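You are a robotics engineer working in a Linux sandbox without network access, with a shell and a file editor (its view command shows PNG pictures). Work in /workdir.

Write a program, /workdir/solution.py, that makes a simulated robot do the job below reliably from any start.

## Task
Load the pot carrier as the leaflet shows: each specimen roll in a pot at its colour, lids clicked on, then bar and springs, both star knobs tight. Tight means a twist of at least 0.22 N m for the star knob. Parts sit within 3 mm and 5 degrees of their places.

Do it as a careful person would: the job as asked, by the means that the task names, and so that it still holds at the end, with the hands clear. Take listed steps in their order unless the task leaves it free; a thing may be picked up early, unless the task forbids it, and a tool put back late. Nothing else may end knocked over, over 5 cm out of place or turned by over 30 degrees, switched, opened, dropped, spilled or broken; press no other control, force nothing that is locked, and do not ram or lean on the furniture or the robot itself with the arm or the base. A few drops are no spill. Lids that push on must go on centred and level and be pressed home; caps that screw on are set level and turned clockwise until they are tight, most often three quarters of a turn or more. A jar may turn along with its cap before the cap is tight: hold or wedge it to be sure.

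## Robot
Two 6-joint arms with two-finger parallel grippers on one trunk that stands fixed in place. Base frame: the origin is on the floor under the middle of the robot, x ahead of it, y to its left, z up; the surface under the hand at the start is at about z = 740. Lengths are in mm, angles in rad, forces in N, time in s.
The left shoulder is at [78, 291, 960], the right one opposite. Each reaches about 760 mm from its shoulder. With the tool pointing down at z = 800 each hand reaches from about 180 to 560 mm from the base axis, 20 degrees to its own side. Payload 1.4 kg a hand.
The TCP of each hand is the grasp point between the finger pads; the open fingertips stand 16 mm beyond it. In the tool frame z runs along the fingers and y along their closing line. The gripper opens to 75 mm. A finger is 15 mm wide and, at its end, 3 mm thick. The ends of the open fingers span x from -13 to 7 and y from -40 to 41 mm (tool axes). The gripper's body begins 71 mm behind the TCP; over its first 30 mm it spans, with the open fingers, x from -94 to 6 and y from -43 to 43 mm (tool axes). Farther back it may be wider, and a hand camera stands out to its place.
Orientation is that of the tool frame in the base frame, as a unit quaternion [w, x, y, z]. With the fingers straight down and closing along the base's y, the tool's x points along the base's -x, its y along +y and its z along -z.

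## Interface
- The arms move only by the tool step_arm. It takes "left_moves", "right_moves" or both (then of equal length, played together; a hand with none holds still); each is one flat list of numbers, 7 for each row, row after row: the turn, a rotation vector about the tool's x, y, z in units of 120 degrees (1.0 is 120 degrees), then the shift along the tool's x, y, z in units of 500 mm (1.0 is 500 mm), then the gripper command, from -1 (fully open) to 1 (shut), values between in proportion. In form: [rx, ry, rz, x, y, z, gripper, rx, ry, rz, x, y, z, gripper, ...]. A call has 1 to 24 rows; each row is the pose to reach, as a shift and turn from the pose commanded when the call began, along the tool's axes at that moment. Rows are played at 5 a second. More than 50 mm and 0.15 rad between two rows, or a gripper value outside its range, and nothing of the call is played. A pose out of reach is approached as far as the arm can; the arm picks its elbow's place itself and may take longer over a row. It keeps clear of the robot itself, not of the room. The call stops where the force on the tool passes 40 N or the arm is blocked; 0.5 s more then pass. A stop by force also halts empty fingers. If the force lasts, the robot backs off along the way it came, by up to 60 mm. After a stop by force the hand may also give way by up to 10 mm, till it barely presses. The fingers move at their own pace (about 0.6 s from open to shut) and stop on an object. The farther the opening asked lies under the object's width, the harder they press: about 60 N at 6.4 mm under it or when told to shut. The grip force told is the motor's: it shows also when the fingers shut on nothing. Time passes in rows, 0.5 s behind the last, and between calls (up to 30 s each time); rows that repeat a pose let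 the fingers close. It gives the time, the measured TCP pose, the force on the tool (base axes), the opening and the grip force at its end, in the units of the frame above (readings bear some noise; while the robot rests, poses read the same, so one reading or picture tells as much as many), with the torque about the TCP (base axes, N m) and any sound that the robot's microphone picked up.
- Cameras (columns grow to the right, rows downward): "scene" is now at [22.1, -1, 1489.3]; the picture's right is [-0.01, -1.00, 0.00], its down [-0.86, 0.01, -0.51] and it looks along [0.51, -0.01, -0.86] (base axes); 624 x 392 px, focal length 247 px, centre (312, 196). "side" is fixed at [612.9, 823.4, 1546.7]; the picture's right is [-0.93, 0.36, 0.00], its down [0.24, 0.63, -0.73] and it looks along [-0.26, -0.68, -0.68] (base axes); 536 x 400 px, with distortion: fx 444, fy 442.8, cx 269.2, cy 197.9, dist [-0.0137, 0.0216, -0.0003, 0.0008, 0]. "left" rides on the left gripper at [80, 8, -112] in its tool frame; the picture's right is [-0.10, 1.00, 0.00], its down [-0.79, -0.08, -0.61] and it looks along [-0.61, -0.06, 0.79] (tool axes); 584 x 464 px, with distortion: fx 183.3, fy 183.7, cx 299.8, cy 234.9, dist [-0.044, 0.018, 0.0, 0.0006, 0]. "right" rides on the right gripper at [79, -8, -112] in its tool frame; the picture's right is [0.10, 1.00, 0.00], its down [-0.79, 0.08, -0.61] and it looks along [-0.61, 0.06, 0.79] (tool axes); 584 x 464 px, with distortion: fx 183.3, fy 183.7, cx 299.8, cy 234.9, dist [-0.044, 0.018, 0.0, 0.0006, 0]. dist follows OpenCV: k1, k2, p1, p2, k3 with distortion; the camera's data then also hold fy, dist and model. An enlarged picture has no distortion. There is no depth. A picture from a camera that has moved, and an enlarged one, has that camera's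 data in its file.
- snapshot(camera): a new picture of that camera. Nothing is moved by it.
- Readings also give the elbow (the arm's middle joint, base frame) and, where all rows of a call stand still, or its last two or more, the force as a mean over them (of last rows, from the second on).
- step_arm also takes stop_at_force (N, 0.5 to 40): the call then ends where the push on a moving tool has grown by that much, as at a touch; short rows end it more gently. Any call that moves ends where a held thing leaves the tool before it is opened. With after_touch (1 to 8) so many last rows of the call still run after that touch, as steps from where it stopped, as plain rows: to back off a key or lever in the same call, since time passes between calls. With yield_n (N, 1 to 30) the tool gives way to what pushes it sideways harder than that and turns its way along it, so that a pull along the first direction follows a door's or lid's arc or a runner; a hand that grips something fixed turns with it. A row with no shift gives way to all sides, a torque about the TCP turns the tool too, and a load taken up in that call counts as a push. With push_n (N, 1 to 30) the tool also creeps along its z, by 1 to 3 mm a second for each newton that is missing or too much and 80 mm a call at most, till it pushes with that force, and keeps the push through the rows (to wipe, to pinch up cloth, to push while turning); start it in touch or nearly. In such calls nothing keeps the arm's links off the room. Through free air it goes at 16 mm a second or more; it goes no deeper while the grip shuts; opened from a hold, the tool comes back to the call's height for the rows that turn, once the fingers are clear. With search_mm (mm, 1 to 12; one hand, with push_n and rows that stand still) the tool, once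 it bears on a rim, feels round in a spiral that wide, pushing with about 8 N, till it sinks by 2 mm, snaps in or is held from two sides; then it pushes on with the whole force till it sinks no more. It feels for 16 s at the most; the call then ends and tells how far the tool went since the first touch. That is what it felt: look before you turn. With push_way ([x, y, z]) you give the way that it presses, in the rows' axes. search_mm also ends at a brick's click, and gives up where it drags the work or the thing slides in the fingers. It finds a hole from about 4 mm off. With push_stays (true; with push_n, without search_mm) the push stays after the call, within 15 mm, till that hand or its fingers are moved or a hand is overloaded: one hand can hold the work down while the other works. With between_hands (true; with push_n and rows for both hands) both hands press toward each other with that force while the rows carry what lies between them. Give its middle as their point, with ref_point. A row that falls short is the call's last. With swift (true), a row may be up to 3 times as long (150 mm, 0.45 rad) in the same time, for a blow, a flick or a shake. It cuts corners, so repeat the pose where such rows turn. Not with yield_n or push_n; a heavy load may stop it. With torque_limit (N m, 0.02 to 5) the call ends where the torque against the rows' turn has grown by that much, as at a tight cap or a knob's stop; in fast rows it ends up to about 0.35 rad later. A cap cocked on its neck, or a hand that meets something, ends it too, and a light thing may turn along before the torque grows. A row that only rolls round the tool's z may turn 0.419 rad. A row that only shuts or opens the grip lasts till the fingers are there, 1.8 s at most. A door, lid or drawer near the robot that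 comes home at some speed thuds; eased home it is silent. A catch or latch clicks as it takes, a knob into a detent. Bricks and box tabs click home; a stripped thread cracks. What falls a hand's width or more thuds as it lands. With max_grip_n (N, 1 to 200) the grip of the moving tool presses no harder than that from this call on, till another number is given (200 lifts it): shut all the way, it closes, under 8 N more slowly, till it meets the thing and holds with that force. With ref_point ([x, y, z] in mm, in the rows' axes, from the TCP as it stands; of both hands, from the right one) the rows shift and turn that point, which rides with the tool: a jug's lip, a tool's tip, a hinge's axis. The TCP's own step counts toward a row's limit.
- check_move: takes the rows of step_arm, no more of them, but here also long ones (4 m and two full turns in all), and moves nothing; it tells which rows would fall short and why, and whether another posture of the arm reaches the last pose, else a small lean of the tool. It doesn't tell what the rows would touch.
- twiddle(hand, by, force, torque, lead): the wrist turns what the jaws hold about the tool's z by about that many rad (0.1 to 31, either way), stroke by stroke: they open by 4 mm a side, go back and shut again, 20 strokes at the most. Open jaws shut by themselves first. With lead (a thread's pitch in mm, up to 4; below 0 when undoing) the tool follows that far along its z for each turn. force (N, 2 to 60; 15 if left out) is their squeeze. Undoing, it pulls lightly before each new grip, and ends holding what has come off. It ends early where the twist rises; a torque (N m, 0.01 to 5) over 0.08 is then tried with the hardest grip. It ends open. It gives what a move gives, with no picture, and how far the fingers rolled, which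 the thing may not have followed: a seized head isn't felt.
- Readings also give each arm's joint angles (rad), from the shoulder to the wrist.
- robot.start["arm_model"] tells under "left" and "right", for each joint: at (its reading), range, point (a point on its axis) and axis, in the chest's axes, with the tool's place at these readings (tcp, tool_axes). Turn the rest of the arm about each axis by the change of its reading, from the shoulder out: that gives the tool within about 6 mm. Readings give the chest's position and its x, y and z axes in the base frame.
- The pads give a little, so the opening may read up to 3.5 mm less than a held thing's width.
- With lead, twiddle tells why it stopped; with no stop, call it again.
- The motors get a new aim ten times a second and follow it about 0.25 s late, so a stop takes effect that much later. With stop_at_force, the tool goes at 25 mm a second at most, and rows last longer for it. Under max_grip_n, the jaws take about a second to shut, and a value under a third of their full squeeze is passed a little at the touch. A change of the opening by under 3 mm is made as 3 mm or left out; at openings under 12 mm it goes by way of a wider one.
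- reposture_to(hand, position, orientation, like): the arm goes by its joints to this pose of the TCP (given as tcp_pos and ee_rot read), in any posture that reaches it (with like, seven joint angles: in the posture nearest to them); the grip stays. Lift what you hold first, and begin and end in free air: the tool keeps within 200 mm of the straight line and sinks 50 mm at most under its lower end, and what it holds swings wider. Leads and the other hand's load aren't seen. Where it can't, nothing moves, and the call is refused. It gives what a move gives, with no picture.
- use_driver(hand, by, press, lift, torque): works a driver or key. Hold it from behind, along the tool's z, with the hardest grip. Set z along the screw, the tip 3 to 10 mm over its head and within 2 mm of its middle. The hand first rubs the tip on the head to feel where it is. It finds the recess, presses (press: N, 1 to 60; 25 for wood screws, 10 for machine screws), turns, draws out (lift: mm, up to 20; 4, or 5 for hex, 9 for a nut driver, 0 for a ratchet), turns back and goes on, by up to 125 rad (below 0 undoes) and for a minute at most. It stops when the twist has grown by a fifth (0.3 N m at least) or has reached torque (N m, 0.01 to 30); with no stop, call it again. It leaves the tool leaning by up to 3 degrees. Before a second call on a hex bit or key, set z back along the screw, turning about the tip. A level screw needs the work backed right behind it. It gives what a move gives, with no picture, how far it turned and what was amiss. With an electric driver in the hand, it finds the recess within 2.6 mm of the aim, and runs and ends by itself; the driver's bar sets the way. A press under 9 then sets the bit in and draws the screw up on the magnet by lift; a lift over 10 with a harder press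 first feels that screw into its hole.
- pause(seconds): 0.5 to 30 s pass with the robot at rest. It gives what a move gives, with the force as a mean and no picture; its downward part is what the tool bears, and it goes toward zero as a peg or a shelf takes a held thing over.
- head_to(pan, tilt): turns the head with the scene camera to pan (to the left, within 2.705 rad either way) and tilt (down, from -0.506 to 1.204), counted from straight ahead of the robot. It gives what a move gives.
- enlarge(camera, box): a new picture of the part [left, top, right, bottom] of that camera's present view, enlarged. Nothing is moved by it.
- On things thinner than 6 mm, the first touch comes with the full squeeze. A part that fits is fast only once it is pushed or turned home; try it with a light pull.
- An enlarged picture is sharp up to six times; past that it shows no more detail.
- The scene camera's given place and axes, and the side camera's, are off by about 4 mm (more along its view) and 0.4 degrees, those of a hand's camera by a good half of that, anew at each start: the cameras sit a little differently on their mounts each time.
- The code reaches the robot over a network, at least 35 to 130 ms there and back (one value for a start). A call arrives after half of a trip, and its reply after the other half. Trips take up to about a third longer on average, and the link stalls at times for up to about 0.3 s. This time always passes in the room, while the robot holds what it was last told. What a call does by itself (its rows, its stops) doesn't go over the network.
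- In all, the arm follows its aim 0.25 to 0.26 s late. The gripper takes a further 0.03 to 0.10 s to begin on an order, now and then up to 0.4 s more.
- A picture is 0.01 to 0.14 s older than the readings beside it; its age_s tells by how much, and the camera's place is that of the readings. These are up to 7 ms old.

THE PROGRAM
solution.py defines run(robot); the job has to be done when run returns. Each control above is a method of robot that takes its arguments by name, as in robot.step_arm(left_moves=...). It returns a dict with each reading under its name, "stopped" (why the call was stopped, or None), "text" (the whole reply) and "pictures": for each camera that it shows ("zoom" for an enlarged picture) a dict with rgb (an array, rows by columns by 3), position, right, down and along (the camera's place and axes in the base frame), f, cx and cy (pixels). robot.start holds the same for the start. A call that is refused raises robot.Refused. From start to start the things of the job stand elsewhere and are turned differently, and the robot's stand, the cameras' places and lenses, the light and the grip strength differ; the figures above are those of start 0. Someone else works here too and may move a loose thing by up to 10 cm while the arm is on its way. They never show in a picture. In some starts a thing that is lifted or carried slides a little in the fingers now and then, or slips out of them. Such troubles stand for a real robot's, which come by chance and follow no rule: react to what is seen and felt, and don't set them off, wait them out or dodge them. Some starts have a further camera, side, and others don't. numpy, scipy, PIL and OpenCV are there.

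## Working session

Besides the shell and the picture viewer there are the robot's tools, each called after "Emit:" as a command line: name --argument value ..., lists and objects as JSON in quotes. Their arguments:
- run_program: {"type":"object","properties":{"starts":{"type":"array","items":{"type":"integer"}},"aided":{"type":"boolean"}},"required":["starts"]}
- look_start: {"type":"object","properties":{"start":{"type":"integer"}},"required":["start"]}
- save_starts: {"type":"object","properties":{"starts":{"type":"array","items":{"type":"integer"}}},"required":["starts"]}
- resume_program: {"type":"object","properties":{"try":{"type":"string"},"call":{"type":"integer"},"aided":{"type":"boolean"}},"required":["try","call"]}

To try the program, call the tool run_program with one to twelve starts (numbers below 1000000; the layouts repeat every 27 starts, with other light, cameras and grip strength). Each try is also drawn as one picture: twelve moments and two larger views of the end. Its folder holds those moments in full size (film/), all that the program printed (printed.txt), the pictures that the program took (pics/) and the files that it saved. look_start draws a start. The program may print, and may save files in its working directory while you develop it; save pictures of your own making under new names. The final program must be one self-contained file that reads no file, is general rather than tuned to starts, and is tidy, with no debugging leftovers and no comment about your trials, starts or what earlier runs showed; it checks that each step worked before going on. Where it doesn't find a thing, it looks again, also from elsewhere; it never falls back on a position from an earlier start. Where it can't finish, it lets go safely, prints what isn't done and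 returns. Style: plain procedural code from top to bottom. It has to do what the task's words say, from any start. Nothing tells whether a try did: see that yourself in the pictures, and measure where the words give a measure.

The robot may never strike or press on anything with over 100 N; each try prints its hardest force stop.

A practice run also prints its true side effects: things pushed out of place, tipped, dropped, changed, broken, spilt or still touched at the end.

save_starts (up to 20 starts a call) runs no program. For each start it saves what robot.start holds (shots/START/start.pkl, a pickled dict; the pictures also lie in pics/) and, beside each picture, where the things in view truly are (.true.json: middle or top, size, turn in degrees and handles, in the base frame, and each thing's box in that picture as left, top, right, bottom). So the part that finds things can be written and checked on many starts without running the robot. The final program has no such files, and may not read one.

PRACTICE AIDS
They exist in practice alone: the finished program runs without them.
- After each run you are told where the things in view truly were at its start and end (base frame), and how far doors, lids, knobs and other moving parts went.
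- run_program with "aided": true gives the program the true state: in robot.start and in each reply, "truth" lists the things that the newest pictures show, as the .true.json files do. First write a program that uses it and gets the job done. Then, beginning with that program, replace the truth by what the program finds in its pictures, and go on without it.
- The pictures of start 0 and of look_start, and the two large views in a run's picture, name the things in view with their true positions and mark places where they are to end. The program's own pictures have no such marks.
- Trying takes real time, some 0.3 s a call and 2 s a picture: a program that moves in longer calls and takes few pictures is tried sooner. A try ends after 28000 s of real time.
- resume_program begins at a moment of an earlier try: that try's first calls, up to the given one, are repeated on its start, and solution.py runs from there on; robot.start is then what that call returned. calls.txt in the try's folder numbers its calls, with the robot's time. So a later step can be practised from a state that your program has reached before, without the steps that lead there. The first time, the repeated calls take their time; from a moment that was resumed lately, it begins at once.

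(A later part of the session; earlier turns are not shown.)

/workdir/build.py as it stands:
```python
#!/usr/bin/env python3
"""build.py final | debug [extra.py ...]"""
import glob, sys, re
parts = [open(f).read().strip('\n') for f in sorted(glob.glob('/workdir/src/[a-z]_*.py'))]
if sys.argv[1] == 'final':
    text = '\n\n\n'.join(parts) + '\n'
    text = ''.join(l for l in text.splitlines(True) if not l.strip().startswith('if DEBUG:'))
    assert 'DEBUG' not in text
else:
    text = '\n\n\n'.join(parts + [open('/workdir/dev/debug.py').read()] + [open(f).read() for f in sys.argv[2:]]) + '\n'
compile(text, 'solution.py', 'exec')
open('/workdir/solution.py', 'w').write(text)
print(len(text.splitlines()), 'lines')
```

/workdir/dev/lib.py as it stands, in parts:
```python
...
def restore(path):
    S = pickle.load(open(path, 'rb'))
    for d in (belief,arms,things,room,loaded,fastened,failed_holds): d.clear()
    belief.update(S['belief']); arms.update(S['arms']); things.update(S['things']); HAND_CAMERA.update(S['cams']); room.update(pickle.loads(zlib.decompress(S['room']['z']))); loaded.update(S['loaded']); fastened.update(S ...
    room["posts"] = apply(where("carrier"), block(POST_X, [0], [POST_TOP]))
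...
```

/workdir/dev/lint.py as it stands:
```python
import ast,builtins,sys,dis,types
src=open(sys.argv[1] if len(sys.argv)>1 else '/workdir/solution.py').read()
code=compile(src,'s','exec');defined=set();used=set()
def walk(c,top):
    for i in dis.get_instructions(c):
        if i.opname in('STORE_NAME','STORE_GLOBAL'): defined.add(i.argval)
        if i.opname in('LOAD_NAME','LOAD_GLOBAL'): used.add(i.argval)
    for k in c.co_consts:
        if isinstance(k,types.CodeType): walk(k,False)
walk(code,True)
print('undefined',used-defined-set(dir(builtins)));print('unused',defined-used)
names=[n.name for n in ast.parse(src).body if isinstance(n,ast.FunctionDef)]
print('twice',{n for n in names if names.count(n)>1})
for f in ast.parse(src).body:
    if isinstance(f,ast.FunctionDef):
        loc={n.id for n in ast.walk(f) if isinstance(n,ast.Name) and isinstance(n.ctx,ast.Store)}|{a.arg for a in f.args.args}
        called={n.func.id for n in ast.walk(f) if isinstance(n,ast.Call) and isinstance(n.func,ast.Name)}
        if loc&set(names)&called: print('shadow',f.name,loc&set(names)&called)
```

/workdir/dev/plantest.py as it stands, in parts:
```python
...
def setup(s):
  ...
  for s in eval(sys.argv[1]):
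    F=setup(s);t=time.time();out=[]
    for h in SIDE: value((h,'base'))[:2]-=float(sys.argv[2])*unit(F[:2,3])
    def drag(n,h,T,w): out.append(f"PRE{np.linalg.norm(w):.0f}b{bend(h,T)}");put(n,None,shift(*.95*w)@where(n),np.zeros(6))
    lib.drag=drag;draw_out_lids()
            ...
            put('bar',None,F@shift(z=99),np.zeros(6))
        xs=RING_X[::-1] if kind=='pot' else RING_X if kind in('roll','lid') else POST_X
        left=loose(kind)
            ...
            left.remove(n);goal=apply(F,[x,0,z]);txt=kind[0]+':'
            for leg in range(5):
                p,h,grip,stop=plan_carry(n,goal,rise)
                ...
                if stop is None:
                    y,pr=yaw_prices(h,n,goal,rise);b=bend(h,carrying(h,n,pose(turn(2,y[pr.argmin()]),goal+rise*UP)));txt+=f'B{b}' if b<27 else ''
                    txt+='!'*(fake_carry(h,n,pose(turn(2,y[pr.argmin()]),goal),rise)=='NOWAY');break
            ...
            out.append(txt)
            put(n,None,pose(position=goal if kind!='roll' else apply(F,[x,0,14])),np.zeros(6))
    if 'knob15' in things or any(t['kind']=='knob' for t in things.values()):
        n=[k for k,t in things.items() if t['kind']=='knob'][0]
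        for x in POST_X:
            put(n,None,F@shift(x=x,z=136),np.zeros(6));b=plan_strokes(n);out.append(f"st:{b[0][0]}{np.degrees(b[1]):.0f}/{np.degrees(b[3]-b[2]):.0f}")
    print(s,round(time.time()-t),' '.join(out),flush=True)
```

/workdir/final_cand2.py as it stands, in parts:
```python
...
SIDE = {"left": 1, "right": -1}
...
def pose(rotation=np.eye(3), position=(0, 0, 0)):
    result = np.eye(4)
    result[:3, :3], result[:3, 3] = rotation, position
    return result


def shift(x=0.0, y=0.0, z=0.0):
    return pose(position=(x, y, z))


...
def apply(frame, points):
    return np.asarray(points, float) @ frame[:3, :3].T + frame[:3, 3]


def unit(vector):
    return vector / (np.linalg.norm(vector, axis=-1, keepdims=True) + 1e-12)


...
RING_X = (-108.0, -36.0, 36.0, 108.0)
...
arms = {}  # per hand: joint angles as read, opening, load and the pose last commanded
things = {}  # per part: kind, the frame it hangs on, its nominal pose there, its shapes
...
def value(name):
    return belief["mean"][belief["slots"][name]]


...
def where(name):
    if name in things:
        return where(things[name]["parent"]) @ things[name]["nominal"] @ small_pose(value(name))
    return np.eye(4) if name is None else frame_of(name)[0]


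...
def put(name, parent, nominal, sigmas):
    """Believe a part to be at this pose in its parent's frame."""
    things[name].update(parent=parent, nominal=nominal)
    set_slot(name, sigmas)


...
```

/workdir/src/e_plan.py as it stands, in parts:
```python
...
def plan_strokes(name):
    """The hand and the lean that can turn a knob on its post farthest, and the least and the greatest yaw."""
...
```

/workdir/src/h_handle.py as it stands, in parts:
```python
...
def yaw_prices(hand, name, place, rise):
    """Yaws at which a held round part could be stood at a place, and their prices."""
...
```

```bash
cd /workdir/dev && python3 - <<'EOF'
s=open('plantest.py').read()
s=s.replace("""    F=setup(s);t=time.time();out=[]
    for h in SIDE: value((h,'base'))[:2]-=float(sys.argv[2])*unit(F[:2,3])
""","""    run=[f for f in sorted(glob.glob('/workdir/runs/02[789]*/cp_load_pot108.pkl')+glob.glob('/workdir/runs/03*/cp_load_pot108.pkl')) if int(f.split('/')[3].split('start')[1])%27==s][-1]
    restore(run);F=where('carrier');t=time.time();out=[]
    for h in SIDE:
        b=value((h,'base'));out.append(str(round(float(-b[:2]@unit(F[:2,3])))));b[:2]=-float(sys.argv[2])*unit(F[:2,3]);b[2]=float(sys.argv[3])
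""").replace("xs=RING_X[::-1] if kind=='pot'","xs=RING_X[::-1][1:] if kind=='pot'").replace("if 'knob15' in things or any(","if any(").replace("for leg in range(5)","for leg in range(6)")
s=s.replace("            put(n,None,pose(position=goal if kind!='roll' else apply(F,[x,0,14])),np.zeros(6))","            put(n,'carrier',shift(x,0,z if kind!='roll' else 14),np.zeros(6))")
s=s.replace("b=plan_strokes(n);out.append(f\"st:{b[0][0]}{np.degrees(b[1]):.0f}/{np.degrees(b[3]-b[2]):.0f}\")","""pass
            for o in things:
                if things[o]['kind']=='knob' and o!=n: put(o,None,F@shift(x=-x,z=136),np.zeros(6))
            try: b=plan_strokes(n);out.append(f"st:{b[0][0]}{np.degrees(b[1]):.0f}/{np.degrees(b[3]-b[2]):.0f}")
            except RuntimeError: out.append('st:INF')""")
s=s.replace("y,pr=yaw_prices(h,n,goal,rise);","""
                    try: y,pr=yaw_prices(h,n,goal,rise)
                    except RuntimeError: txt+='YAWINF';arms[h]['load']=0;break
                    """.lstrip('\n').lstrip())
open('plantest2.py','w').write(s)
EOF
(python3 plantest2.py "[7,5,18,11,23,3,19,0,1,2,4,6,8,9]" 10 2 > /tmp/p2_a.txt 2>&1 & python3 plantest2.py "[10,12,13,14,15,16,17,20,21,22,24,25,26]" 10 2 > /tmp/p2_b.txt 2>&1 & wait); cat /tmp/p2_a.txt /tmp/p2_b.txt | cut -c1-330
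```

```text
7 39 0 0 p:0.2L0 p:0.4L0 p:0.8L30 r:0.5L0 r:0.5L0 r:0.6L5 r:0.6L15 l:0.7L15 l:3.7L50>0.3L5 l:1.9L25 l:[inf]drag30b31t65>[inf]drag100b33t60>3.1L40 bar:l4/0b66 s:1.1L30 s:1.4L35 k:0.0L5 k:0.3L25 st:l5/216 st:l35/144
5 47 14 -15 p:4.0L50 p:1.8L40 p:7.8L60 r:1.8L35 r:3.3L45 r:4.4L15>2.3R35 r:4.4L5>2.3R35 l:6.5R45 l:3.1R40 l:[inf]drag170b12t55>3.1R40 l:[inf]drag70b50t50>4.3R40 bar:r36/15b18 s:3.3R0>1.3L35 s:1.1R30 k:2.6R0>0.6L35 k:0.9R35 st:l65/126 st:r50/126
18 35 -9 3 p:3.1R45 p:3.4L45B25 p:infNoneNone r:2.6R40 r:4.1R45 r:2.1R35 r:3.6L0>1.6R25 l:3.0R40 l:1.0R35 l:1.8R35b25 l:[inf]drag130b29t65>1.8R35 bar:r32/14b24 s:4.7R50 s:1.1R30 k:4.1R50 k:0.8R35 st:l55/108 st:r45/126
11 35 -18 -2 p:3.9L50 p:2.9R45 p:5.3L70>0.8R35 r:2.1R35 r:3.9L40 r:0.8R25 r:1.0R30 l:0.9R35 l:0.7R25 l:0.8R25 l:3.8R50>0.6R15 bar:r36/4b31 s:2.4R40 s:0.9R20 k:1.8R40 k:0.2R20 st:l50/126 st:r40/144
23 49 3 13 PRE40b26 p:0.1L5 p:0.3L20 p:11.9L20 r:3.1L0 r:0.6L5 r:1.0L5 r:0.7L15 l:0.8L15 l:4.3L50>0.3L0 l:4.9L35b21 l:[14.7]drag30b28t55>4.3L45b26>0.4L10 bar:l4/0b57 s:0.9L20 s:1.9L35 k:2.5L40b24 k:15.5L30 st:l0/216 st:l35/126
3 37 0 4 p:3.5L45B25 p:1.4L40 p:4.6L55>0.9R35 r:1.1R35 r:0.9R30 r:0.8R25 r:3.0R35 l:0.9R35 l:1.6R35 l:1.3R30 l:[inf]drag130b26t65>2.8R35b24 bar:r-20/2b25 s:2.6R40 s:0.9R20 k:2.1R40 k:0.2R20 st:l50/126 st:r45/144
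19 46 -5 -20 p:2.1L40 p:0.7L35 p:3.5L30 r:2.1L30 r:2.4L35 r:1.0R25 r:3.8R45 l:3.0R40 l:1.5R35 l:[inf]drag100b28t65>1.0R35 l:[inf]drag70b56t60>1.2R30 bar:r-28/2b24 s:3.0R0>1.0L25 s:0.9R20 k:2.4R0>0.4L25 k:0.6R35 st:l45/126 st:r30/126
0 33 -19 2 PRE100b27 p:0.7L35 p:0.5L30 p:2.6L30 r:0.9L25 r:2.0L30 r:0.9R30 r:3.7L45 l:3.2R25>0.8L25 l:1.2R35 l:3.4R40 l:2.2R35 bar:l-28/5b27 s:1.1L30 s:1.0R20 k:2.6L45 k:2.6R40 st:l35/126 st:r35/126
1 41 7 -14 p:0.5L30 p:0.5L30 p:2.0L35 r:0.8L20 r:0.8L25 r:2.1L35 r:2.0L40 l:2.7R5>0.7L20 l:3.5R40 l:0.9R35 l:4.3R50>0.9R30 bar:l36/5b24 s:1.0L25 s:1.0R25 k:2.2R0>0.2L20 k:0.3R25 st:l45/144 st:r40/126
2 30 -1 -5 p:0.1L10 p:0.3L20 p:0.8L25 r:0.5L5 r:0.5L10 r:0.6L15 r:0.8L25 l:0.7L20 l:0.6R25 l:0.7R30 l:1.2R30 bar:l16/0b45 s:1.3L35 s:15.9R10 k:1.4L35 k:2.0R0 st:l10/216 st:r10/216
4 29 -5 -7 p:1.3L35 p:1.0L35 p:2.4L30 r:0.7L20 r:1.9L25 r:0.9R25 r:0.9R25 l:0.7R30 l:0.9R25 l:0.9R35 l:3.6R40 bar:r28/0b34 s:1.0L25 s:1.6R35 k:0.6L35 k:2.6R40 st:l30/144 st:r10/180
6 70 -12 0 p:0.4L30 p:0.7L30 p:8.5L-10>4.1L40>0.2L15 r:0.7L15 r:0.8L25 r:0.8R25 r:10.7L0>5.9L-40 l:1.0R35 l:0.8R25 l:0.7R30 l:[6.6]drag70b38t65>0.4R10 bar:r32/0b27 s:2.8R0>0.8L10 s:0.8R10! k:3.5R45B26 k:0.5R30 st:l30/162 st:r30/162
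8 31 -7 12 p:1.5L40 p:0.5L30 p:3.3L40>0.5R25 r:0.9R25 r:2.1L35 r:0.6R15 r:1.0R30 l:0.6R25 l:0.4R15 l:0.9R30 l:1.2R10 bar:r28/0b43 s:1.6R35 s:0.8R15 k:0.6R35 k:0.2R15 st:l30/126 st:r15/162
9 32 3 -19 p:0.6L35 p:0.3L25 p:0.9L25 r:0.7L20 r:1.1L30 r:0.7R15 r:2.6L0>0.6R10 l:0.7R30 l:0.6R25 l:0.9R35 l:2.0R35 bar:r32/0b39 s:2.4R40 s:0.8R10! k:1.5R40 k:2.8R0! st:l30/144 st:r10/198
10 37 -19 14 p:2.1R40 p:1.4L40 p:4.5L40 r:2.1R35 r:3.4L40 r:0.8R20 r:3.1R45 l:0.9R35 l:0.6R25 l:3.8R50>0.5R20 l:3.7R45>0.5R15 bar:r-28/0b31 s:2.5R40 s:0.9R20 k:1.7R40 k:0.2R20 st:l50/126 st:r40/144
12 37 6 -2 p:0.4L20 p:0.7L35 p:3.9L45 r:0.6L10 r:0.7L20 r:0.8L25 r:2.1L35 l:4.1R50>0.4L10 l:0.9R35 l:0.9R25 l:1.8R35 bar:l32/0b39 s:0.7L10 s:1.1R15 k:2.1R0>0.1L15 k:0.2R20 st:l15/162 st:r30/144
13 44 -15 -19 p:1.9L40 p:1.5L40 p:5.4L35>2.1L25 r:1.0L30 r:2.2L35 r:2.1R35 r:4.2L0>2.2R35 l:1.6R35 l:0.9R35 l:0.9R35 l:3.6R40 bar:r-28/1b24 s:3.0R0>1.0L25 s:1.0R20 k:2.3R0>0.3L25 k:0.2R20 st:l40/126 st:r45/144
14 32 -25 1 p:0.3L25 p:0.2L15 p:0.7L25 r:0.6L10 r:2.1L15 r:1.1R10 r:3.2L0>0.8R20 l:0.6R25 l:0.4R15 l:0.5R20 l:1.1R30 bar:r16/0b43 s:1.7R35 s:2.9R30 k:0.7R35 k:2.0R40 st:l10/216 st:r10/216
15 36 15 -7 p:0.2L15 p:0.2L15 p:0.8L25 r:0.9L10 r:0.5L10 r:0.6L15 r:0.8L25 l:1.1R35 l:0.6R25 l:0.4R15 l:1.0R10 bar:l16/0b44 s:3.8R0>0.7L10 s:5.7L50 k:1.6L35 k:1.8R0 st:l10/216 st:r10/216
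16 33 -5 -10 p:0.3R20 p:0.3L25 p:0.8L15 r:0.9L20 r:1.2L25 r:0.8R25 r:3.6L45 l:0.7R30 l:0.5R20 l:0.6R25 l:3.4R45>0.4R10 bar:r28/0b37 s:2.4R40 s:1.0R10 k:1.5R40 k:1.6R40 st:l30/144 st:r10/216
17 35 1 -4 p:3.6R45 p:1.4L40 p:5.3L65>0.7R35 r:2.1R35 r:3.4L40 r:0.9R30 r:0.9R25 l:0.9R35 l:0.6R25 l:0.6R25 l:1.2R35 bar:r32/3b25 s:2.3R40 s:0.9R20 k:1.7R40 k:0.8R35 st:l50/126 st:r35/144
20 42 10 2 p:0.7L35 p:0.6L35 p:2.3L40 r:0.9L25 r:0.9L25 r:2.1L35 r:2.1L40 l:3.1R30>0.7L20 l:3.3R40 l:1.4R35 l:[7.1]drag70b51t55>1.6R35 bar:l-28/2b26 s:1.8L35 s:1.0R25 k:2.2R0>0.2L20 k:0.8R30 st:l30/126 st:r40/126
21 33 -15 4 p:0.3L25 p:0.4L25 p:3.5L50>0.3L15 r:0.7L15 r:0.7L20 r:0.8L25 r:1.2L35 l:3.6R40B25 l:0.9R35 l:0.7R30 l:1.4R35 bar:l36/0b39 s:1.5L35 s:1.0R15 k:2.3R0>0.1L15 k:0.2R15 st:l15/162 st:r30/144
22 31 -14 -30 p:0.3L25 p:0.7L25 p:1.0L25 r:0.7L10 r:0.9L20 r:0.7R20 r:1.9R40 l:0.5R20 l:0.3R10 l:0.3R5 l:1.1R20 bar:r8/0b38 s:1.6R35 s:0.9R0 k:0.9R35 k:1.6R0 st:l10/216 st:r0/216
24 28 1 7 p:0.6L35 p:0.3L25 p:0.3L15 r:0.8L20 r:1.1L25 r:0.7R20 r:1.1R35 l:0.7R30 l:0.6R25 l:0.9R35 l:1.8R35 bar:r32/0b40 s:1.3L35 s:0.9R20 k:1.6R40 k:0.1R15 st:l30/144 st:r15/162
25 34 -7 2 p:0.3L20 p:0.6L35 p:3.7L50>0.3L15 r:0.6L10 r:0.7L20 r:1.9L20B26 r:2.4L35 l:1.8L35 l:1.3R35 l:0.6R25 l:2.0R35 bar:l32/0b38 s:2.7R0>0.7L10! s:1.1R15 k:0.1L15 k:0.7R25 st:l15/162 st:r30/144
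26 40 -8 -2 p:0.6L35 p:0.7L35 p:11.4L45>4.7R-25>0.5R30 r:0.8L20 r:0.9L30 r:0.8R25 r:0.8R20 l:0.7R30 l:0.5R20 l:0.5R20 l:0.7R20 bar:r32/0b40 s:2.5R40 s:1.0R10 k:1.5R40 k:0.1R15 st:l30/144 st:r10/180
```

```bash
cd /workdir && ./build.py final && python3 dev/lint.py && cp solution.py final_cand3.py && ./build.py debug
```

```text
2383 lines
undefined set()
unused {'run'}
twice set()
2494 lines
```

Emit:
run_program --starts '[223,228,235,236,237,238,239,240,241,242,243,244]'

```text
start 223: the program ran to its end; ended at 1878 s after 1279 calls; force stops 0; side effects: none; picture: runs/035_start223/film.png
truly, at the start (base frame, mm): small test pot middle [60.0, 684.0, 780.0], turned 43.0 degrees; red specimen roll middle [160.0, 548.0, 772.0], turned -1.0 degrees; small test pot middle [180.0, 663.0, 780.0], turned 71.0 degrees; yellow specimen roll middle [-17.0, 587.0, 772.0], turned 26.0 degrees; small test pot middle [204.0, 829.0, 780.0], turned -20.0 degrees; green specimen roll middle [225.0, 500.0, 772.0], turned 150.0 degrees; small test pot middle [273.0, 576.0, 780.0], turned -134.0 degrees; blue specimen roll middle [84.0, 589.0, 772.0], turned 136.0 degrees; clamp bar middle [354.0, 311.0, 747.0], turned -45.0 degrees; clamp spring middle [466.0, 263.0, 750.0], turned 8.0 degrees; clamp spring middle [584.0, 65.0, 750.0], turned -2.0 degrees; test pot lid middle [559.0, 228.0, 748.0], turned -114.0 degrees; test pot lid middle [776.0, 143.0, 748.0], turned -47.0 degrees; test pot lid middle [616.0, 333.0, 748.0], turned 174.0 degrees; test pot lid middle [718.0, 197.0, 748.0], turned -58.0 degrees; star knob middle [443.0, 114.0, 752.0], turned -41.0 degrees
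truly, at the end (base frame, mm): small test pot middle [501.0, 348.0, 792.0], turned -82.0 degrees; red specimen roll middle [349.0, 500.0, 788.0], turned -45.0 degrees; small test pot middle [450.0, 399.0, 792.0], turned -34.0 degrees; yellow specimen roll middle [401.0, 453.0, 788.0], turned -55.0 degrees; small test pot middle [348.0, 500.0, 792.0], turned -126.0 degrees; green specimen roll middle [447.0, 397.0, 788.0], turned 126.0 degrees; small test pot middle [398.0, 450.0, 792.0], turned 101.0 degrees; blue specimen roll middle [501.0, 346.0, 788.0], turned 39.0 degrees; clamp bar middle [424.0, 424.0, 846.0], turned -45.0 degrees; clamp spring middle [542.0, 307.0, 863.0], turned -22.0 degrees; clamp spring middle [308.0, 542.0, 863.0], turned 67.0 degrees; test pot lid middle [348.0, 500.0, 831.0], turned -83.0 degrees; test pot lid middle [501.0, 348.0, 831.0], turned -46.0 degrees; test pot lid middle [450.0, 399.0, 831.0], turned 142.0 degrees; test pot lid middle [398.0, 450.0, 831.0], turned -38.0 degrees; star knob middle [308.0, 541.0, 886.0], turned 27.0 degrees
The carrier is loaded.

start 228: the program ran to its end; ended at 2013 s after 1385 calls; force stops 0; side effects: none; picture: runs/035_start228/film.png
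truly, at the start (base frame, mm): small test pot middle [613.0, 353.0, 780.0], turned -129.0 degrees; red specimen roll middle [279.0, 369.0, 772.0], turned -5.0 degrees; small test pot middle [458.0, 274.0, 780.0], turned -46.0 degrees; yellow specimen roll middle [390.0, 500.0, 772.0], turned -72.0 degrees; small test pot middle [701.0, 353.0, 780.0], turned -54.0 degrees; green specimen roll middle [362.0, 318.0, 772.0], turned 159.0 degrees; small test pot middle [634.0, 202.0, 780.0], turned 66.0 degrees; blue specimen roll middle [449.0, 385.0, 772.0], turned -38.0 degrees; clamp bar middle [379.0, 25.0, 747.0], turned -83.0 degrees; clamp spring middle [317.0, -91.0, 750.0], turned 0.0 degrees; clamp spring middle [278.0, -220.0, 750.0], turned -66.0 degrees; test pot lid middle [494.0, -192.0, 748.0], turned -16.0 degrees; test pot lid middle [352.0, -329.0, 748.0], turned -74.0 degrees; test pot lid middle [635.0, -93.0, 748.0], turned 28.0 degrees; test pot lid middle [587.0, -360.0, 748.0], turned -44.0 degrees; star knob middle [375.0, -201.0, 752.0], turned 0.0 degrees
truly, at the end (base frame, mm): small test pot middle [500.0, -59.0, 792.0], turned 162.0 degrees; red specimen roll middle [500.0, 158.0, 788.0], turned -34.0 degrees; small test pot middle [500.0, 14.0, 792.0], turned -136.0 degrees; yellow specimen roll middle [499.0, 85.0, 788.0], turned -118.0 degrees; small test pot middle [500.0, 157.0, 792.0], turned 3.0 degrees; green specimen roll middle [498.0, 15.0, 788.0], turned 122.0 degrees; small test pot middle [500.0, 85.0, 792.0], turned 38.0 degrees; blue specimen roll middle [499.0, -59.0, 788.0], turned -92.0 degrees; clamp bar middle [500.0, 50.0, 846.0], turned -90.0 degrees; clamp spring middle [500.0, 214.0, 863.0], turned 46.0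 degrees; clamp spring middle [500.0, -115.0, 863.0], turned -99.0 degrees; test pot lid middle [500.0, 14.0, 831.0], turned -54.0 degrees; test pot lid middle [500.0, 157.0, 831.0], turned 37.0 degrees; test pot lid middle [500.0, -59.0, 831.0], turned -42.0 degrees; test pot lid middle [500.0, 85.0, 831.0], turned 5.0 degrees; star knob middle [500.0, -115.0, 886.0], turned 20.0 degrees
The carrier is loaded.

start 235: the program ran to its end; ended at 2176 s after 1434 calls; force stops 0; side effects: none; picture: runs/035_start235/film.png
truly, at the start (base frame, mm): small test pot middle [539.0, 262.0, 780.0], turned -116.0 degrees; red specimen roll middle [358.0, 176.0, 772.0], turned -30.0 degrees; small test pot middle [430.0, 193.0, 780.0], turned -84.0 degrees; yellow specimen roll middle [382.0, 332.0, 772.0], turned -90.0 degrees; small test pot middle [608.0, 342.0, 780.0], turned 162.0 degrees; green specimen roll middle [348.0, 54.0, 772.0], turned -80.0 degrees; small test pot middle [625.0, 185.0, 780.0], turned 69.0 degrees; blue specimen roll middle [506.0, 179.0, 772.0], turned -120.0 degrees; clamp bar middle [447.0, -55.0, 747.0], turned 97.0 degrees; clamp spring middle [403.0, -270.0, 750.0], turned -124.0 degrees; clamp spring middle [432.0, -362.0, 750.0], turned -104.0 degrees; test pot lid middle [537.0, -264.0, 748.0], turned -122.0 degrees; test pot lid middle [655.0, -494.0, 748.0], turned -76.0 degrees; test pot lid middle [622.0, -213.0, 748.0], turned -102.0 degrees; test pot lid middle [757.0, -344.0, 748.0], turned -84.0 degrees; star knob middle [373.0, -346.0, 752.0], turned -113.0 degrees
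truly, at the end (base frame, mm): small test pot middle [550.0, 58.0, 792.0], turned 169.0 degrees; red specimen roll middle [549.0, 59.0, 788.0], turned -9.0 degrees; small test pot middle [549.0, -158.0, 792.0], turned 179.0 degrees; yellow specimen roll middle [547.0, -14.0, 788.0], turned -129.0 degrees; small test pot middle [549.0, -86.0, 792.0], turned 119.0 degrees; green specimen roll middle [550.0, -86.0, 788.0], turned -107.0 degrees; small test pot middle [549.0, -14.0, 792.0], turned 29.0 degrees; blue specimen roll middle [549.0, -157.0, 788.0], turned -169.0 degrees; clamp bar middle [549.0, -51.0, 846.0], turned 90.0 degrees; clamp spring middle [549.0, -215.0, 863.0], turned -119.0 degrees; clamp spring middle [550.0, 115.0, 863.0], turned -41.0 degrees; test pot lid middle [549.0, -14.0, 831.0], turned -162.0 degrees; test pot lid middle [550.0, 58.0, 831.0], turned -21.0 degrees; test pot lid middle [549.0, -158.0, 831.0], turned -53.0 degrees; test pot lid middle [549.0, -86.0, 831.0], turned -39.0 degrees; star knob middle [550.0, 115.0, 886.0], turned -43.0 degrees
Mishap: the pot 3 is not where it was
The carrier is loaded.

start 236: the program ran to its end; ended at 2149 s after 1452 calls; force stops 0; side effects: none; picture: runs/035_start236/film.png
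truly, at the start (base frame, mm): small test pot middle [489.0, 482.0, 780.0], turned 21.0 degrees; red specimen roll middle [405.0, 226.0, 772.0], turned 179.0 degrees; small test pot middle [515.0, 301.0, 780.0], turned 124.0 degrees; yellow specimen roll middle [391.0, 537.0, 772.0], turned -142.0 degrees; small test pot middle [636.0, 395.0, 780.0], turned -33.0 degrees; green specimen roll middle [344.0, 111.0, 772.0], turned -63.0 degrees; small test pot middle [676.0, 306.0, 780.0], turned 40.0 degrees; blue specimen roll middle [363.0, 424.0, 772.0], turned -47.0 degrees; clamp bar middle [428.0, -1.0, 747.0], turned -98.0 degrees; clamp spring middle [387.0, -225.0, 750.0], turned -84.0 degrees; clamp spring middle [391.0, -339.0, 750.0], turned 92.0 degrees; test pot lid middle [637.0, -86.0, 748.0], turned -67.0 degrees; test pot lid middle [515.0, -364.0, 748.0], turned -171.0 degrees; test pot lid middle [534.0, -179.0, 748.0], turned -98.0 degrees; test pot lid middle [636.0, -212.0, 748.0], turned 92.0 degrees; star knob middle [437.0, -281.0, 752.0], turned -91.0 degrees
truly, at the end (base frame, mm): small test pot middle [550.0, -57.0, 792.0], turned -38.0 degrees; red specimen roll middle [549.0, 159.0, 788.0], turned -155.0 degrees; small test pot middle [550.0, 159.0, 792.0], turned 47.0 degrees; yellow specimen roll middle [554.0, 86.0, 788.0], turned 161.0 degrees; small test pot middle [549.0, 13.0, 792.0], turned -90.0 degrees; green specimen roll middle [548.0, 13.0, 788.0], turned -60.0 degrees; small test pot middle [549.0, 86.0, 792.0], turned 3.0 degrees; blue specimen roll middle [554.0, -59.0, 788.0], turned -130.0 degrees; clamp bar middle [550.0, 51.0, 846.0], turned -90.0 degrees; clamp spring middle [550.0, 215.0, 863.0], turned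 -37.0 degrees; clamp spring middle [550.0, -116.0, 863.0], turned 120.0 degrees; test pot lid middle [550.0, -57.0, 831.0], turned -30.0 degrees; test pot lid middle [549.0, 13.0, 831.0], turned -47.0 degrees; test pot lid middle [549.0, 86.0, 831.0], turned -123.0 degrees; test pot lid middle [550.0, 159.0, 831.0], turned 109.0 degrees; star knob middle [550.0, 215.0, 886.0], turned -26.0 degrees
Mishap: the pot 1 is not where it was
The carrier is loaded.

start 237: the program ran to its end; ended at 372 s after 269 calls; force stops 0; side effects: wf pot on the floor; picture: runs/035_start237/film.png
truly, at the start (base frame, mm): small test pot middle [463.0, 465.0, 780.0], turned 131.0 degrees; red specimen roll middle [352.0, 364.0, 772.0], turned 60.0 degrees; small test pot middle [467.0, 376.0, 780.0], turned -16.0 degrees; yellow specimen roll middle [359.0, 459.0, 772.0], turned -9.0 degrees; small test pot middle [702.0, 440.0, 780.0], turned -84.0 degrees; green specimen roll middle [383.0, 299.0, 772.0], turned -120.0 degrees; small test pot middle [589.0, 230.0, 780.0], turned -132.0 degrees; blue specimen roll middle [275.0, 438.0, 772.0], turned 106.0 degrees; clamp bar middle [333.0, 25.0, 747.0], turned -99.0 degrees; clamp spring middle [359.0, -223.0, 750.0], turned -95.0 degrees; clamp spring middle [283.0, -360.0, 750.0], turned 96.0 degrees; test pot lid middle [507.0, -260.0, 748.0], turned -3.0 degrees; test pot lid middle [531.0, -350.0, 748.0], turned 100.0 degrees; test pot lid middle [622.0, -152.0, 748.0], turned 8.0 degrees; test pot lid middle [652.0, -231.0, 748.0], turned -90.0 degrees; star knob middle [332.0, -271.0, 752.0], turned -162.0 degrees
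truly, at the end (base frame, mm): small test pot middle [500.0, -57.0, 792.0], turned 58.0 degrees; red specimen roll middle [352.0, 364.0, 772.0], turned 60.0 degrees; small test pot middle [-47.0, 550.0, 23.0], turned 21.0 degrees; yellow specimen roll middle [359.0, 459.0, 772.0], turned -9.0 degrees; small test pot middle [499.0, 87.0, 792.0], turned -134.0 degrees; green specimen roll middle [383.0, 299.0, 772.0], turned -120.0 degrees; small test pot middle [501.0, 14.0, 792.0], turned 179.0 degrees; blue specimen roll middle [275.0, 438.0, 772.0], turned 106.0 degrees; clamp bar middle [333.0, 25.0, 747.0], turned -99.0 degrees; clamp spring middle [359.0, -223.0, 750.0], turned -95.0 degrees; clamp spring middle [283.0, -360.0, 750.0], turned 96.0 degrees; test pot lid middle [507.0, -260.0, 748.0], turned -3.0 degrees; test pot lid middle [531.0, -350.0, 748.0], turned 100.0 degrees; test pot lid middle [622.0, -152.0, 748.0], turned 8.0 degrees; test pot lid middle [652.0, -231.0, 748.0], turned -90.0 degrees; star knob middle [332.0, -271.0, 752.0], turned -162.0 degrees
Mishap: the left arm was stopped on its way (stopped in row 8 (left hand): the held thing left the tool; the commanded pose is now the measured one)
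Mishap: the pot 1 is out of reach
Mishap: the pot 1 is out of reach
Mishap: the pot 1 is out of reach
Mishap: the pot 1 is out of reach
Mishap: the pot 1 is out of reach
Mishap: the pot 1 is out of reach
Mishap: the pot 1 is out of reach
Mishap: the pot 1 is out of reach
Not done: pot 4 of 4 is not loaded; roll 1 of 4 is not loaded

start 238: the program ran to its end; ended at 2047 s after 1314 calls; force stops 0; side effects: none; picture: runs/035_start238/film.png
truly, at the start (base frame, mm): small test pot middle [430.0, 302.0, 780.0], turned -154.0 degrees; red specimen roll middle [229.0, 79.0, 772.0], turned -107.0 degrees; small test pot middle [453.0, 169.0, 780.0], turned -60.0 degrees; yellow specimen roll middle [273.0, 368.0, 772.0], turned 171.0 degrees; small test pot middle [509.0, 321.0, 780.0], turned 54.0 degrees; green specimen roll middle [263.0, 199.0, 772.0], turned 137.0 degrees; small test pot middle [604.0, 155.0, 780.0], turned 157.0 degrees; blue specimen roll middle [331.0, 272.0, 772.0], turned -159.0 degrees; clamp bar middle [352.0, -41.0, 747.0], turned -97.0 degrees; clamp spring middle [318.0, -281.0, 750.0], turned -151.0 degrees; clamp spring middle [254.0, -379.0, 750.0], turned 127.0 degrees; test pot lid middle [550.0, -144.0, 748.0], turned 61.0 degrees; test pot lid middle [379.0, -365.0, 748.0], turned 147.0 degrees; test pot lid middle [514.0, -264.0, 748.0], turned -42.0 degrees; test pot lid middle [484.0, -405.0, 748.0], turned 14.0 degrees; star knob middle [234.0, -296.0, 752.0], turned 70.0 degrees
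truly, at the end (base frame, mm): small test pot middle [450.0, -86.0, 792.0], turned 149.0 degrees; red specimen roll middle [450.0, 59.0, 788.0], turned 161.0 degrees; small test pot middle [449.0, 58.0, 792.0], turned -169.0 degrees; yellow specimen roll middle [450.0, -14.0, 788.0], turned 65.0 degrees; small test pot middle [449.0, -158.0, 792.0], turned 2.0 degrees; green specimen roll middle [448.0, -86.0, 788.0], turned 86.0 degrees; small test pot middle [449.0, -13.0, 792.0], turned 113.0 degrees; blue specimen roll middle [449.0, -155.0, 788.0], turned -167.0 degrees; clamp bar middle [449.0, -51.0, 846.0], turned -90.0 degrees; clamp spring middle [450.0, 115.0, 863.0], turned -169.0 degrees; clamp spring middle [449.0, -215.0, 863.0], turned 82.0 degrees; test pot lid middle [450.0, -86.0, 831.0], turned 49.0 degrees; test pot lid middle [449.0, 58.0, 831.0], turned -140.0 degrees; test pot lid middle [449.0, -13.0, 831.0], turned 1.0 degrees; test pot lid middle [449.0, -158.0, 831.0], turned 79.0 degrees; star knob middle [450.0, -215.0, 886.0], turned 177.0 degrees
Mishap: the lid 1 is not where it was
Mishap: the right arm was stopped on its way (stopped in row 23 (right hand): the held thing left the tool; the commanded pose is now the measured one)
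The carrier is loaded.

start 239: the program ran to its end; ended at 0 s after 0 calls; force stops 0; side effects: none; picture: runs/035_start239/film.png
truly, at the start (base frame, mm): small test pot middle [180.0, 653.0, 780.0], turned 101.0 degrees; red specimen roll middle [166.0, 457.0, 772.0], turned -97.0 degrees; small test pot middle [191.0, 539.0, 780.0], turned -79.0 degrees; yellow specimen roll middle [127.0, 494.0, 772.0], turned -132.0 degrees; small test pot middle [309.0, 751.0, 780.0], turned 173.0 degrees; green specimen roll middle [284.0, 522.0, 772.0], turned 22.0 degrees; small test pot middle [428.0, 550.0, 780.0], turned 138.0 degrees; blue specimen roll middle [83.0, 564.0, 772.0], turned 169.0 degrees; clamp bar middle [375.0, 255.0, 747.0], turned -39.0 degrees; clamp spring middle [547.0, 59.0, 750.0], turned -121.0 degrees; clamp spring middle [628.0, 58.0, 750.0], turned 31.0 degrees; test pot lid middle [566.0, 192.0, 748.0], turned 5.0 degrees; test pot lid middle [706.0, 94.0, 748.0], turned 48.0 degrees; test pot lid middle [759.0, 354.0, 748.0], turned 174.0 degrees; test pot lid middle [742.0, 191.0, 748.0], turned 91.0 degrees; star knob middle [624.0, 128.0, 752.0], turned -128.0 degrees
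truly, at the end (base frame, mm): small test pot middle [180.0, 653.0, 780.0], turned 101.0 degrees; red specimen roll middle [166.0, 457.0, 772.0], turned -97.0 degrees; small test pot middle [191.0, 539.0, 780.0], turned -79.0 degrees; yellow specimen roll middle [127.0, 494.0, 772.0], turned -132.0 degrees; small test pot middle [309.0, 751.0, 780.0], turned 173.0 degrees; green specimen roll middle [284.0, 522.0, 772.0], turned 22.0 degrees; small test pot middle [428.0, 550.0, 780.0], turned 138.0 degrees; blue specimen roll middle [83.0, 564.0, 772.0], turned 169.0 degrees; clamp bar middle [375.0, 255.0, 747.0], turned -39.0 degrees; clamp spring middle [547.0, 59.0, 750.0], turned -121.0 degrees; clamp spring middle [628.0, 58.0, 750.0], turned 31.0 degrees; test pot lid middle [566.0, 192.0, 748.0], turned 5.0 degrees; test pot lid middle [706.0, 94.0, 748.0], turned 48.0 degrees; test pot lid middle [759.0, 354.0, 748.0], turned 174.0 degrees; test pot lid middle [742.0, 191.0, 748.0], turned 91.0 degrees; star knob middle [624.0, 128.0, 752.0], turned -128.0 degrees
Mishap: unsupported operand type(s) for -: 'NoneType' and 'float'
Mishap: unsupported operand type(s) for -: 'NoneType' and 'float'
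Mishap: unsupported operand type(s) for -: 'NoneType' and 'float'
Mishap: unsupported operand type(s) for -: 'NoneType' and 'float'
Mishap: unsupported operand type(s) for -: 'NoneType' and 'float'
Mishap: unsupported operand type(s) for -: 'NoneType' and 'float'
Mishap: unsupported operand type(s) for -: 'NoneType' and 'float'
Mishap: unsupported operand type(s) for -: 'NoneType' and 'float'
Could not clear the hands: unsupported operand type(s) for -: 'NoneType' and 'float'
Not done: pot 1 of 4 is not loaded; pot 2 of 4 is not loaded

start 240: the program ran to its end; ended at 2003 s after 1295 calls; force stops 0; side effects: none; picture: runs/035_start240/film.png
truly, at the start (base frame, mm): small test pot middle [388.0, 320.0, 780.0], turned -169.0 degrees; red specimen roll middle [291.0, 235.0, 772.0], turned -135.0 degrees; small test pot middle [543.0, 172.0, 780.0], turned -83.0 degrees; yellow specimen roll middle [411.0, 387.0, 772.0], turned -43.0 degrees; small test pot middle [440.0, 230.0, 780.0], turned 72.0 degrees; green specimen roll middle [352.0, 138.0, 772.0], turned -41.0 degrees; small test pot middle [583.0, 261.0, 780.0], turned 171.0 degrees; blue specimen roll middle [357.0, 219.0, 772.0], turned 176.0 degrees; clamp bar middle [336.0, -85.0, 747.0], turned -84.0 degrees; clamp spring middle [267.0, -257.0, 750.0], turned 87.0 degrees; clamp spring middle [302.0, -450.0, 750.0], turned -129.0 degrees; test pot lid middle [428.0, -262.0, 748.0], turned -71.0 degrees; test pot lid middle [440.0, -464.0, 748.0], turned 62.0 degrees; test pot lid middle [663.0, -305.0, 748.0], turned -144.0 degrees; test pot lid middle [554.0, -475.0, 748.0], turned -154.0 degrees; star knob middle [460.0, -387.0, 752.0], turned -73.0 degrees
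truly, at the end (base frame, mm): small test pot middle [499.0, -86.0, 792.0], turned 147.0 degrees; red specimen roll middle [499.0, 60.0, 788.0], turned -133.0 degrees; small test pot middle [499.0, 57.0, 792.0], turned 179.0 degrees; yellow specimen roll middle [498.0, -15.0, 788.0], turned -93.0 degrees; small test pot middle [499.0, -158.0, 792.0], turned 36.0 degrees; green specimen roll middle [499.0, -86.0, 788.0], turned -72.0 degrees; small test pot middle [499.0, -14.0, 792.0], turned 122.0 degrees; blue specimen roll middle [496.0, -160.0, 788.0], turned 116.0 degrees; clamp bar middle [499.0, -50.0, 846.0], turned -90.0 degrees; clamp spring middle [499.0, 115.0, 863.0], turned 170.0 degrees; clamp spring middle [500.0, -215.0, 863.0], turned -62.0 degrees; test pot lid middle [499.0, -14.0, 831.0], turned -49.0 degrees; test pot lid middle [499.0, -158.0, 831.0], turned 110.0 degrees; test pot lid middle [499.0, -86.0, 831.0], turned -111.0 degrees; test pot lid middle [499.0, 57.0, 831.0], turned -84.0 degrees; star knob middle [500.0, -215.0, 886.0], turned -33.0 degrees
The carrier is loaded.

start 241: the program ran to its end; ended at 2144 s after 1361 calls; force stops 0; side effects: none; picture: runs/035_start241/film.png
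truly, at the start (base frame, mm): small test pot middle [476.0, 412.0, 780.0], turned -101.0 degrees; red specimen roll middle [321.0, 369.0, 772.0], turned -122.0 degrees; small test pot middle [497.0, 324.0, 780.0], turned 22.0 degrees; yellow specimen roll middle [377.0, 442.0, 772.0], turned 163.0 degrees; small test pot middle [632.0, 418.0, 780.0], turned 54.0 degrees; green specimen roll middle [559.0, 200.0, 772.0], turned -16.0 degrees; small test pot middle [722.0, 305.0, 780.0], turned 77.0 degrees; blue specimen roll middle [301.0, 290.0, 772.0], turned -62.0 degrees; clamp bar middle [364.0, 86.0, 747.0], turned -92.0 degrees; clamp spring middle [373.0, -310.0, 750.0], turned 55.0 degrees; clamp spring middle [312.0, -218.0, 750.0], turned 2.0 degrees; test pot lid middle [400.0, -222.0, 748.0], turned -142.0 degrees; test pot lid middle [438.0, -352.0, 748.0], turned 58.0 degrees; test pot lid middle [596.0, -128.0, 748.0], turned -145.0 degrees; test pot lid middle [675.0, -298.0, 748.0], turned 81.0 degrees; star knob middle [301.0, -163.0, 752.0], turned -68.0 degrees
truly, at the end (base frame, mm): small test pot middle [500.0, -58.0, 792.0], turned 180.0 degrees; red specimen roll middle [500.0, 159.0, 788.0], turned -178.0 degrees; small test pot middle [500.0, 14.0, 792.0], turned -38.0 degrees; yellow specimen roll middle [502.0, 84.0, 788.0], turned 114.0 degrees; small test pot middle [500.0, 85.0, 792.0], turned -7.0 degrees; green specimen roll middle [500.0, 13.0, 788.0], turned -48.0 degrees; small test pot middle [499.0, 159.0, 792.0], turned 137.0 degrees; blue specimen roll middle [500.0, -59.0, 788.0], turned -51.0 degrees; clamp bar middle [499.0, 50.0, 846.0], turned -90.0 degrees; clamp spring middle [500.0, 216.0, 863.0], turned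 143.0 degrees; clamp spring middle [501.0, -115.0, 863.0], turned 66.0 degrees; test pot lid middle [499.0, 159.0, 831.0], turned -55.0 degrees; test pot lid middle [500.0, 14.0, 831.0], turned 96.0 degrees; test pot lid middle [500.0, 85.0, 831.0], turned -157.0 degrees; test pot lid middle [500.0, -58.0, 831.0], turned 158.0 degrees; star knob middle [500.0, 215.0, 886.0], turned 11.0 degrees
The carrier is loaded.

start 242: the program ran to its end; ended at 2043 s after 1358 calls; force stops 0; side effects: none; picture: runs/035_start242/film.png
truly, at the start (base frame, mm): small test pot middle [580.0, 288.0, 780.0], turned -72.0 degrees; red specimen roll middle [277.0, 126.0, 772.0], turned 174.0 degrees; small test pot middle [503.0, 214.0, 780.0], turned -107.0 degrees; yellow specimen roll middle [400.0, 325.0, 772.0], turned -122.0 degrees; small test pot middle [500.0, 316.0, 780.0], turned -20.0 degrees; green specimen roll middle [430.0, 66.0, 772.0], turned 21.0 degrees; small test pot middle [645.0, 176.0, 780.0], turned -169.0 degrees; blue specimen roll middle [341.0, 139.0, 772.0], turned -174.0 degrees; clamp bar middle [339.0, -100.0, 747.0], turned -102.0 degrees; clamp spring middle [275.0, -327.0, 750.0], turned 131.0 degrees; clamp spring middle [322.0, -361.0, 750.0], turned -39.0 degrees; test pot lid middle [464.0, -297.0, 748.0], turned 74.0 degrees; test pot lid middle [481.0, -448.0, 748.0], turned 175.0 degrees; test pot lid middle [583.0, -280.0, 748.0], turned 90.0 degrees; test pot lid middle [595.0, -390.0, 748.0], turned 165.0 degrees; star knob middle [386.0, -334.0, 752.0], turned -28.0 degrees
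truly, at the end (base frame, mm): small test pot middle [500.0, -14.0, 792.0], turned -130.0 degrees; red specimen roll middle [499.0, 59.0, 788.0], turned 172.0 degrees; small test pot middle [499.0, -86.0, 792.0], turned -144.0 degrees; small test pot middle [499.0, -157.0, 792.0], turned -68.0 degrees; green specimen roll middle [497.0, -89.0, 788.0], turned 26.0 degrees; small test pot middle [500.0, 58.0, 792.0], turned -107.0 degrees; blue specimen roll middle [500.0, -158.0, 788.0], turned 134.0 degrees; clamp bar middle [500.0, -49.0, 846.0], turned -90.0 degrees; clamp spring middle [499.0, -214.0, 863.0], turned -150.0 degrees; clamp spring middle [501.0, 115.0, 863.0], turned 79.0 degrees; test pot lid middle [500.0, 58.0, 831.0], turned 113.0 degrees; test pot lid middle [500.0, -14.0, 831.0], turned -132.0 degrees; test pot lid middle [499.0, -86.0, 831.0], turned 126.0 degrees; test pot lid middle [499.0, -157.0, 831.0], turned -126.0 degrees; star knob middle [500.0, -215.0, 886.0], turned 11.0 degrees; star knob middle [500.0, 115.0, 886.0], turned 126.0 degrees
The carrier is loaded.

start 243: the program ran to its end; ended at 2725 s after 1708 calls; force stops 0; side effects: none; picture: runs/035_start243/film.png
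truly, at the start (base frame, mm): small test pot middle [455.0, 440.0, 780.0], turned 69.0 degrees; red specimen roll middle [485.0, 345.0, 772.0], turned -11.0 degrees; small test pot middle [507.0, 268.0, 780.0], turned 36.0 degrees; yellow specimen roll middle [360.0, 475.0, 772.0], turned -159.0 degrees; small test pot middle [592.0, 364.0, 780.0], turned 97.0 degrees; green specimen roll middle [357.0, 135.0, 772.0], turned 60.0 degrees; small test pot middle [649.0, 248.0, 780.0], turned 128.0 degrees; blue specimen roll middle [407.0, 334.0, 772.0], turned 175.0 degrees; clamp bar middle [427.0, 21.0, 747.0], turned -96.0 degrees; clamp spring middle [377.0, -193.0, 750.0], turned 92.0 degrees; clamp spring middle [360.0, -364.0, 750.0], turned 80.0 degrees; test pot lid middle [534.0, -224.0, 748.0], turned -101.0 degrees; test pot lid middle [500.0, -312.0, 748.0], turned -79.0 degrees; test pot lid middle [679.0, -77.0, 748.0], turned -33.0 degrees; test pot lid middle [697.0, -282.0, 748.0], turned -75.0 degrees; star knob middle [373.0, -266.0, 752.0], turned -22.0 degrees
truly, at the end (base frame, mm): small test pot middle [550.0, -108.0, 792.0], turned 10.0 degrees; red specimen roll middle [548.0, 108.0, 788.0], turned -68.0 degrees; small test pot middle [549.0, -36.0, 792.0], turned -7.0 degrees; yellow specimen roll middle [549.0, 35.0, 788.0], turned 143.0 degrees; small test pot middle [550.0, 36.0, 792.0], turned 31.0 degrees; green specimen roll middle [548.0, -35.0, 788.0], turned 33.0 degrees; small test pot middle [549.0, 108.0, 792.0], turned 178.0 degrees; blue specimen roll middle [550.0, -105.0, 788.0], turned 130.0 degrees; clamp bar middle [427.0, 21.0, 747.0], turned -96.0 degrees; clamp spring middle [377.0, -193.0, 750.0], turned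 92.0 degrees; clamp spring middle [360.0, -364.0, 750.0], turned 80.0 degrees; test pot lid middle [549.0, -36.0, 831.0], turned -135.0 degrees; test pot lid middle [549.0, 108.0, 831.0], turned -37.0 degrees; test pot lid middle [411.0, -369.0, 748.0], turned -40.0 degrees; test pot lid middle [550.0, 36.0, 831.0], turned -42.0 degrees; star knob middle [373.0, -266.0, 752.0], turned -22.0 degrees
Mishap: the lid 2 is not where it was
Mishap: the lid 2 is not where it was
Mishap: the lid 2 is not where it was
Mishap: the lid 2 cannot be brought to its place
Mishap: the lid 2 cannot be brought to its place
Mishap: the lid 2 cannot be brought to its place
Mishap: the lid 2 cannot be brought to its place
Mishap: the lid 2 cannot be brought to its place
Mishap: the lid 2 cannot be brought to its place
Mishap: the lid 2 cannot be brought to its place
Mishap: the lid 2 cannot be brought to its place
Not done: lid 4 of 4 is not loaded; lid 4 of 4 is not fastened

start 244: the program ran to its end; ended at 2201 s after 1471 calls; force stops 0; side effects: none; picture: runs/035_start244/film.png
truly, at the start (base frame, mm): small test pot middle [430.0, 378.0, 780.0], turned 20.0 degrees; red specimen roll middle [448.0, 251.0, 772.0], turned 49.0 degrees; small test pot middle [552.0, 318.0, 780.0], turned 107.0 degrees; yellow specimen roll middle [363.0, 435.0, 772.0], turned -45.0 degrees; small test pot middle [648.0, 473.0, 780.0], turned 141.0 degrees; green specimen roll middle [392.0, 180.0, 772.0], turned 59.0 degrees; small test pot middle [630.0, 277.0, 780.0], turned -26.0 degrees; blue specimen roll middle [368.0, 308.0, 772.0], turned -135.0 degrees; clamp bar middle [453.0, 24.0, 747.0], turned -89.0 degrees; clamp spring middle [360.0, -181.0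, 750.0], turned -82.0 degrees; clamp spring middle [350.0, -233.0, 750.0], turned 12.0 degrees; test pot lid middle [519.0, -226.0, 748.0], turned 105.0 degrees; test pot lid middle [468.0, -349.0, 748.0], turned 3.0 degrees; test pot lid middle [649.0, -250.0, 748.0], turned -157.0 degrees; test pot lid middle [719.0, -396.0, 748.0], turned 132.0 degrees; star knob middle [431.0, -218.0, 752.0], turned 16.0 degrees
truly, at the end (base frame, mm): small test pot middle [550.0, -57.0, 792.0], turned -34.0 degrees; red specimen roll middle [551.0, 158.0, 788.0], turned 53.0 degrees; small test pot middle [550.0, 14.0, 792.0], turned 50.0 degrees; yellow specimen roll middle [548.0, 85.0, 788.0], turned -93.0 degrees; small test pot middle [550.0, 158.0, 792.0], turned 175.0 degrees; green specimen roll middle [549.0, 15.0, 788.0], turned 49.0 degrees; small test pot middle [549.0, 86.0, 792.0], turned -59.0 degrees; blue specimen roll middle [547.0, -54.0, 788.0], turned -137.0 degrees; clamp bar middle [550.0, 50.0, 846.0], turned -90.0 degrees; clamp spring middle [551.0, 216.0, 863.0], turned -35.0 degrees; clamp spring middle [550.0, -114.0, 863.0], turned 20.0 degrees; test pot lid middle [550.0, 158.0, 831.0], turned 127.0 degrees; test pot lid middle [549.0, 86.0, 831.0], turned 49.0 degrees; test pot lid middle [550.0, 14.0, 831.0], turned -123.0 degrees; test pot lid middle [550.0, -57.0, 831.0], turned -168.0 degrees; star knob middle [550.0, -115.0, 886.0], turned 10.0 degrees
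The carrier is loaded.
```

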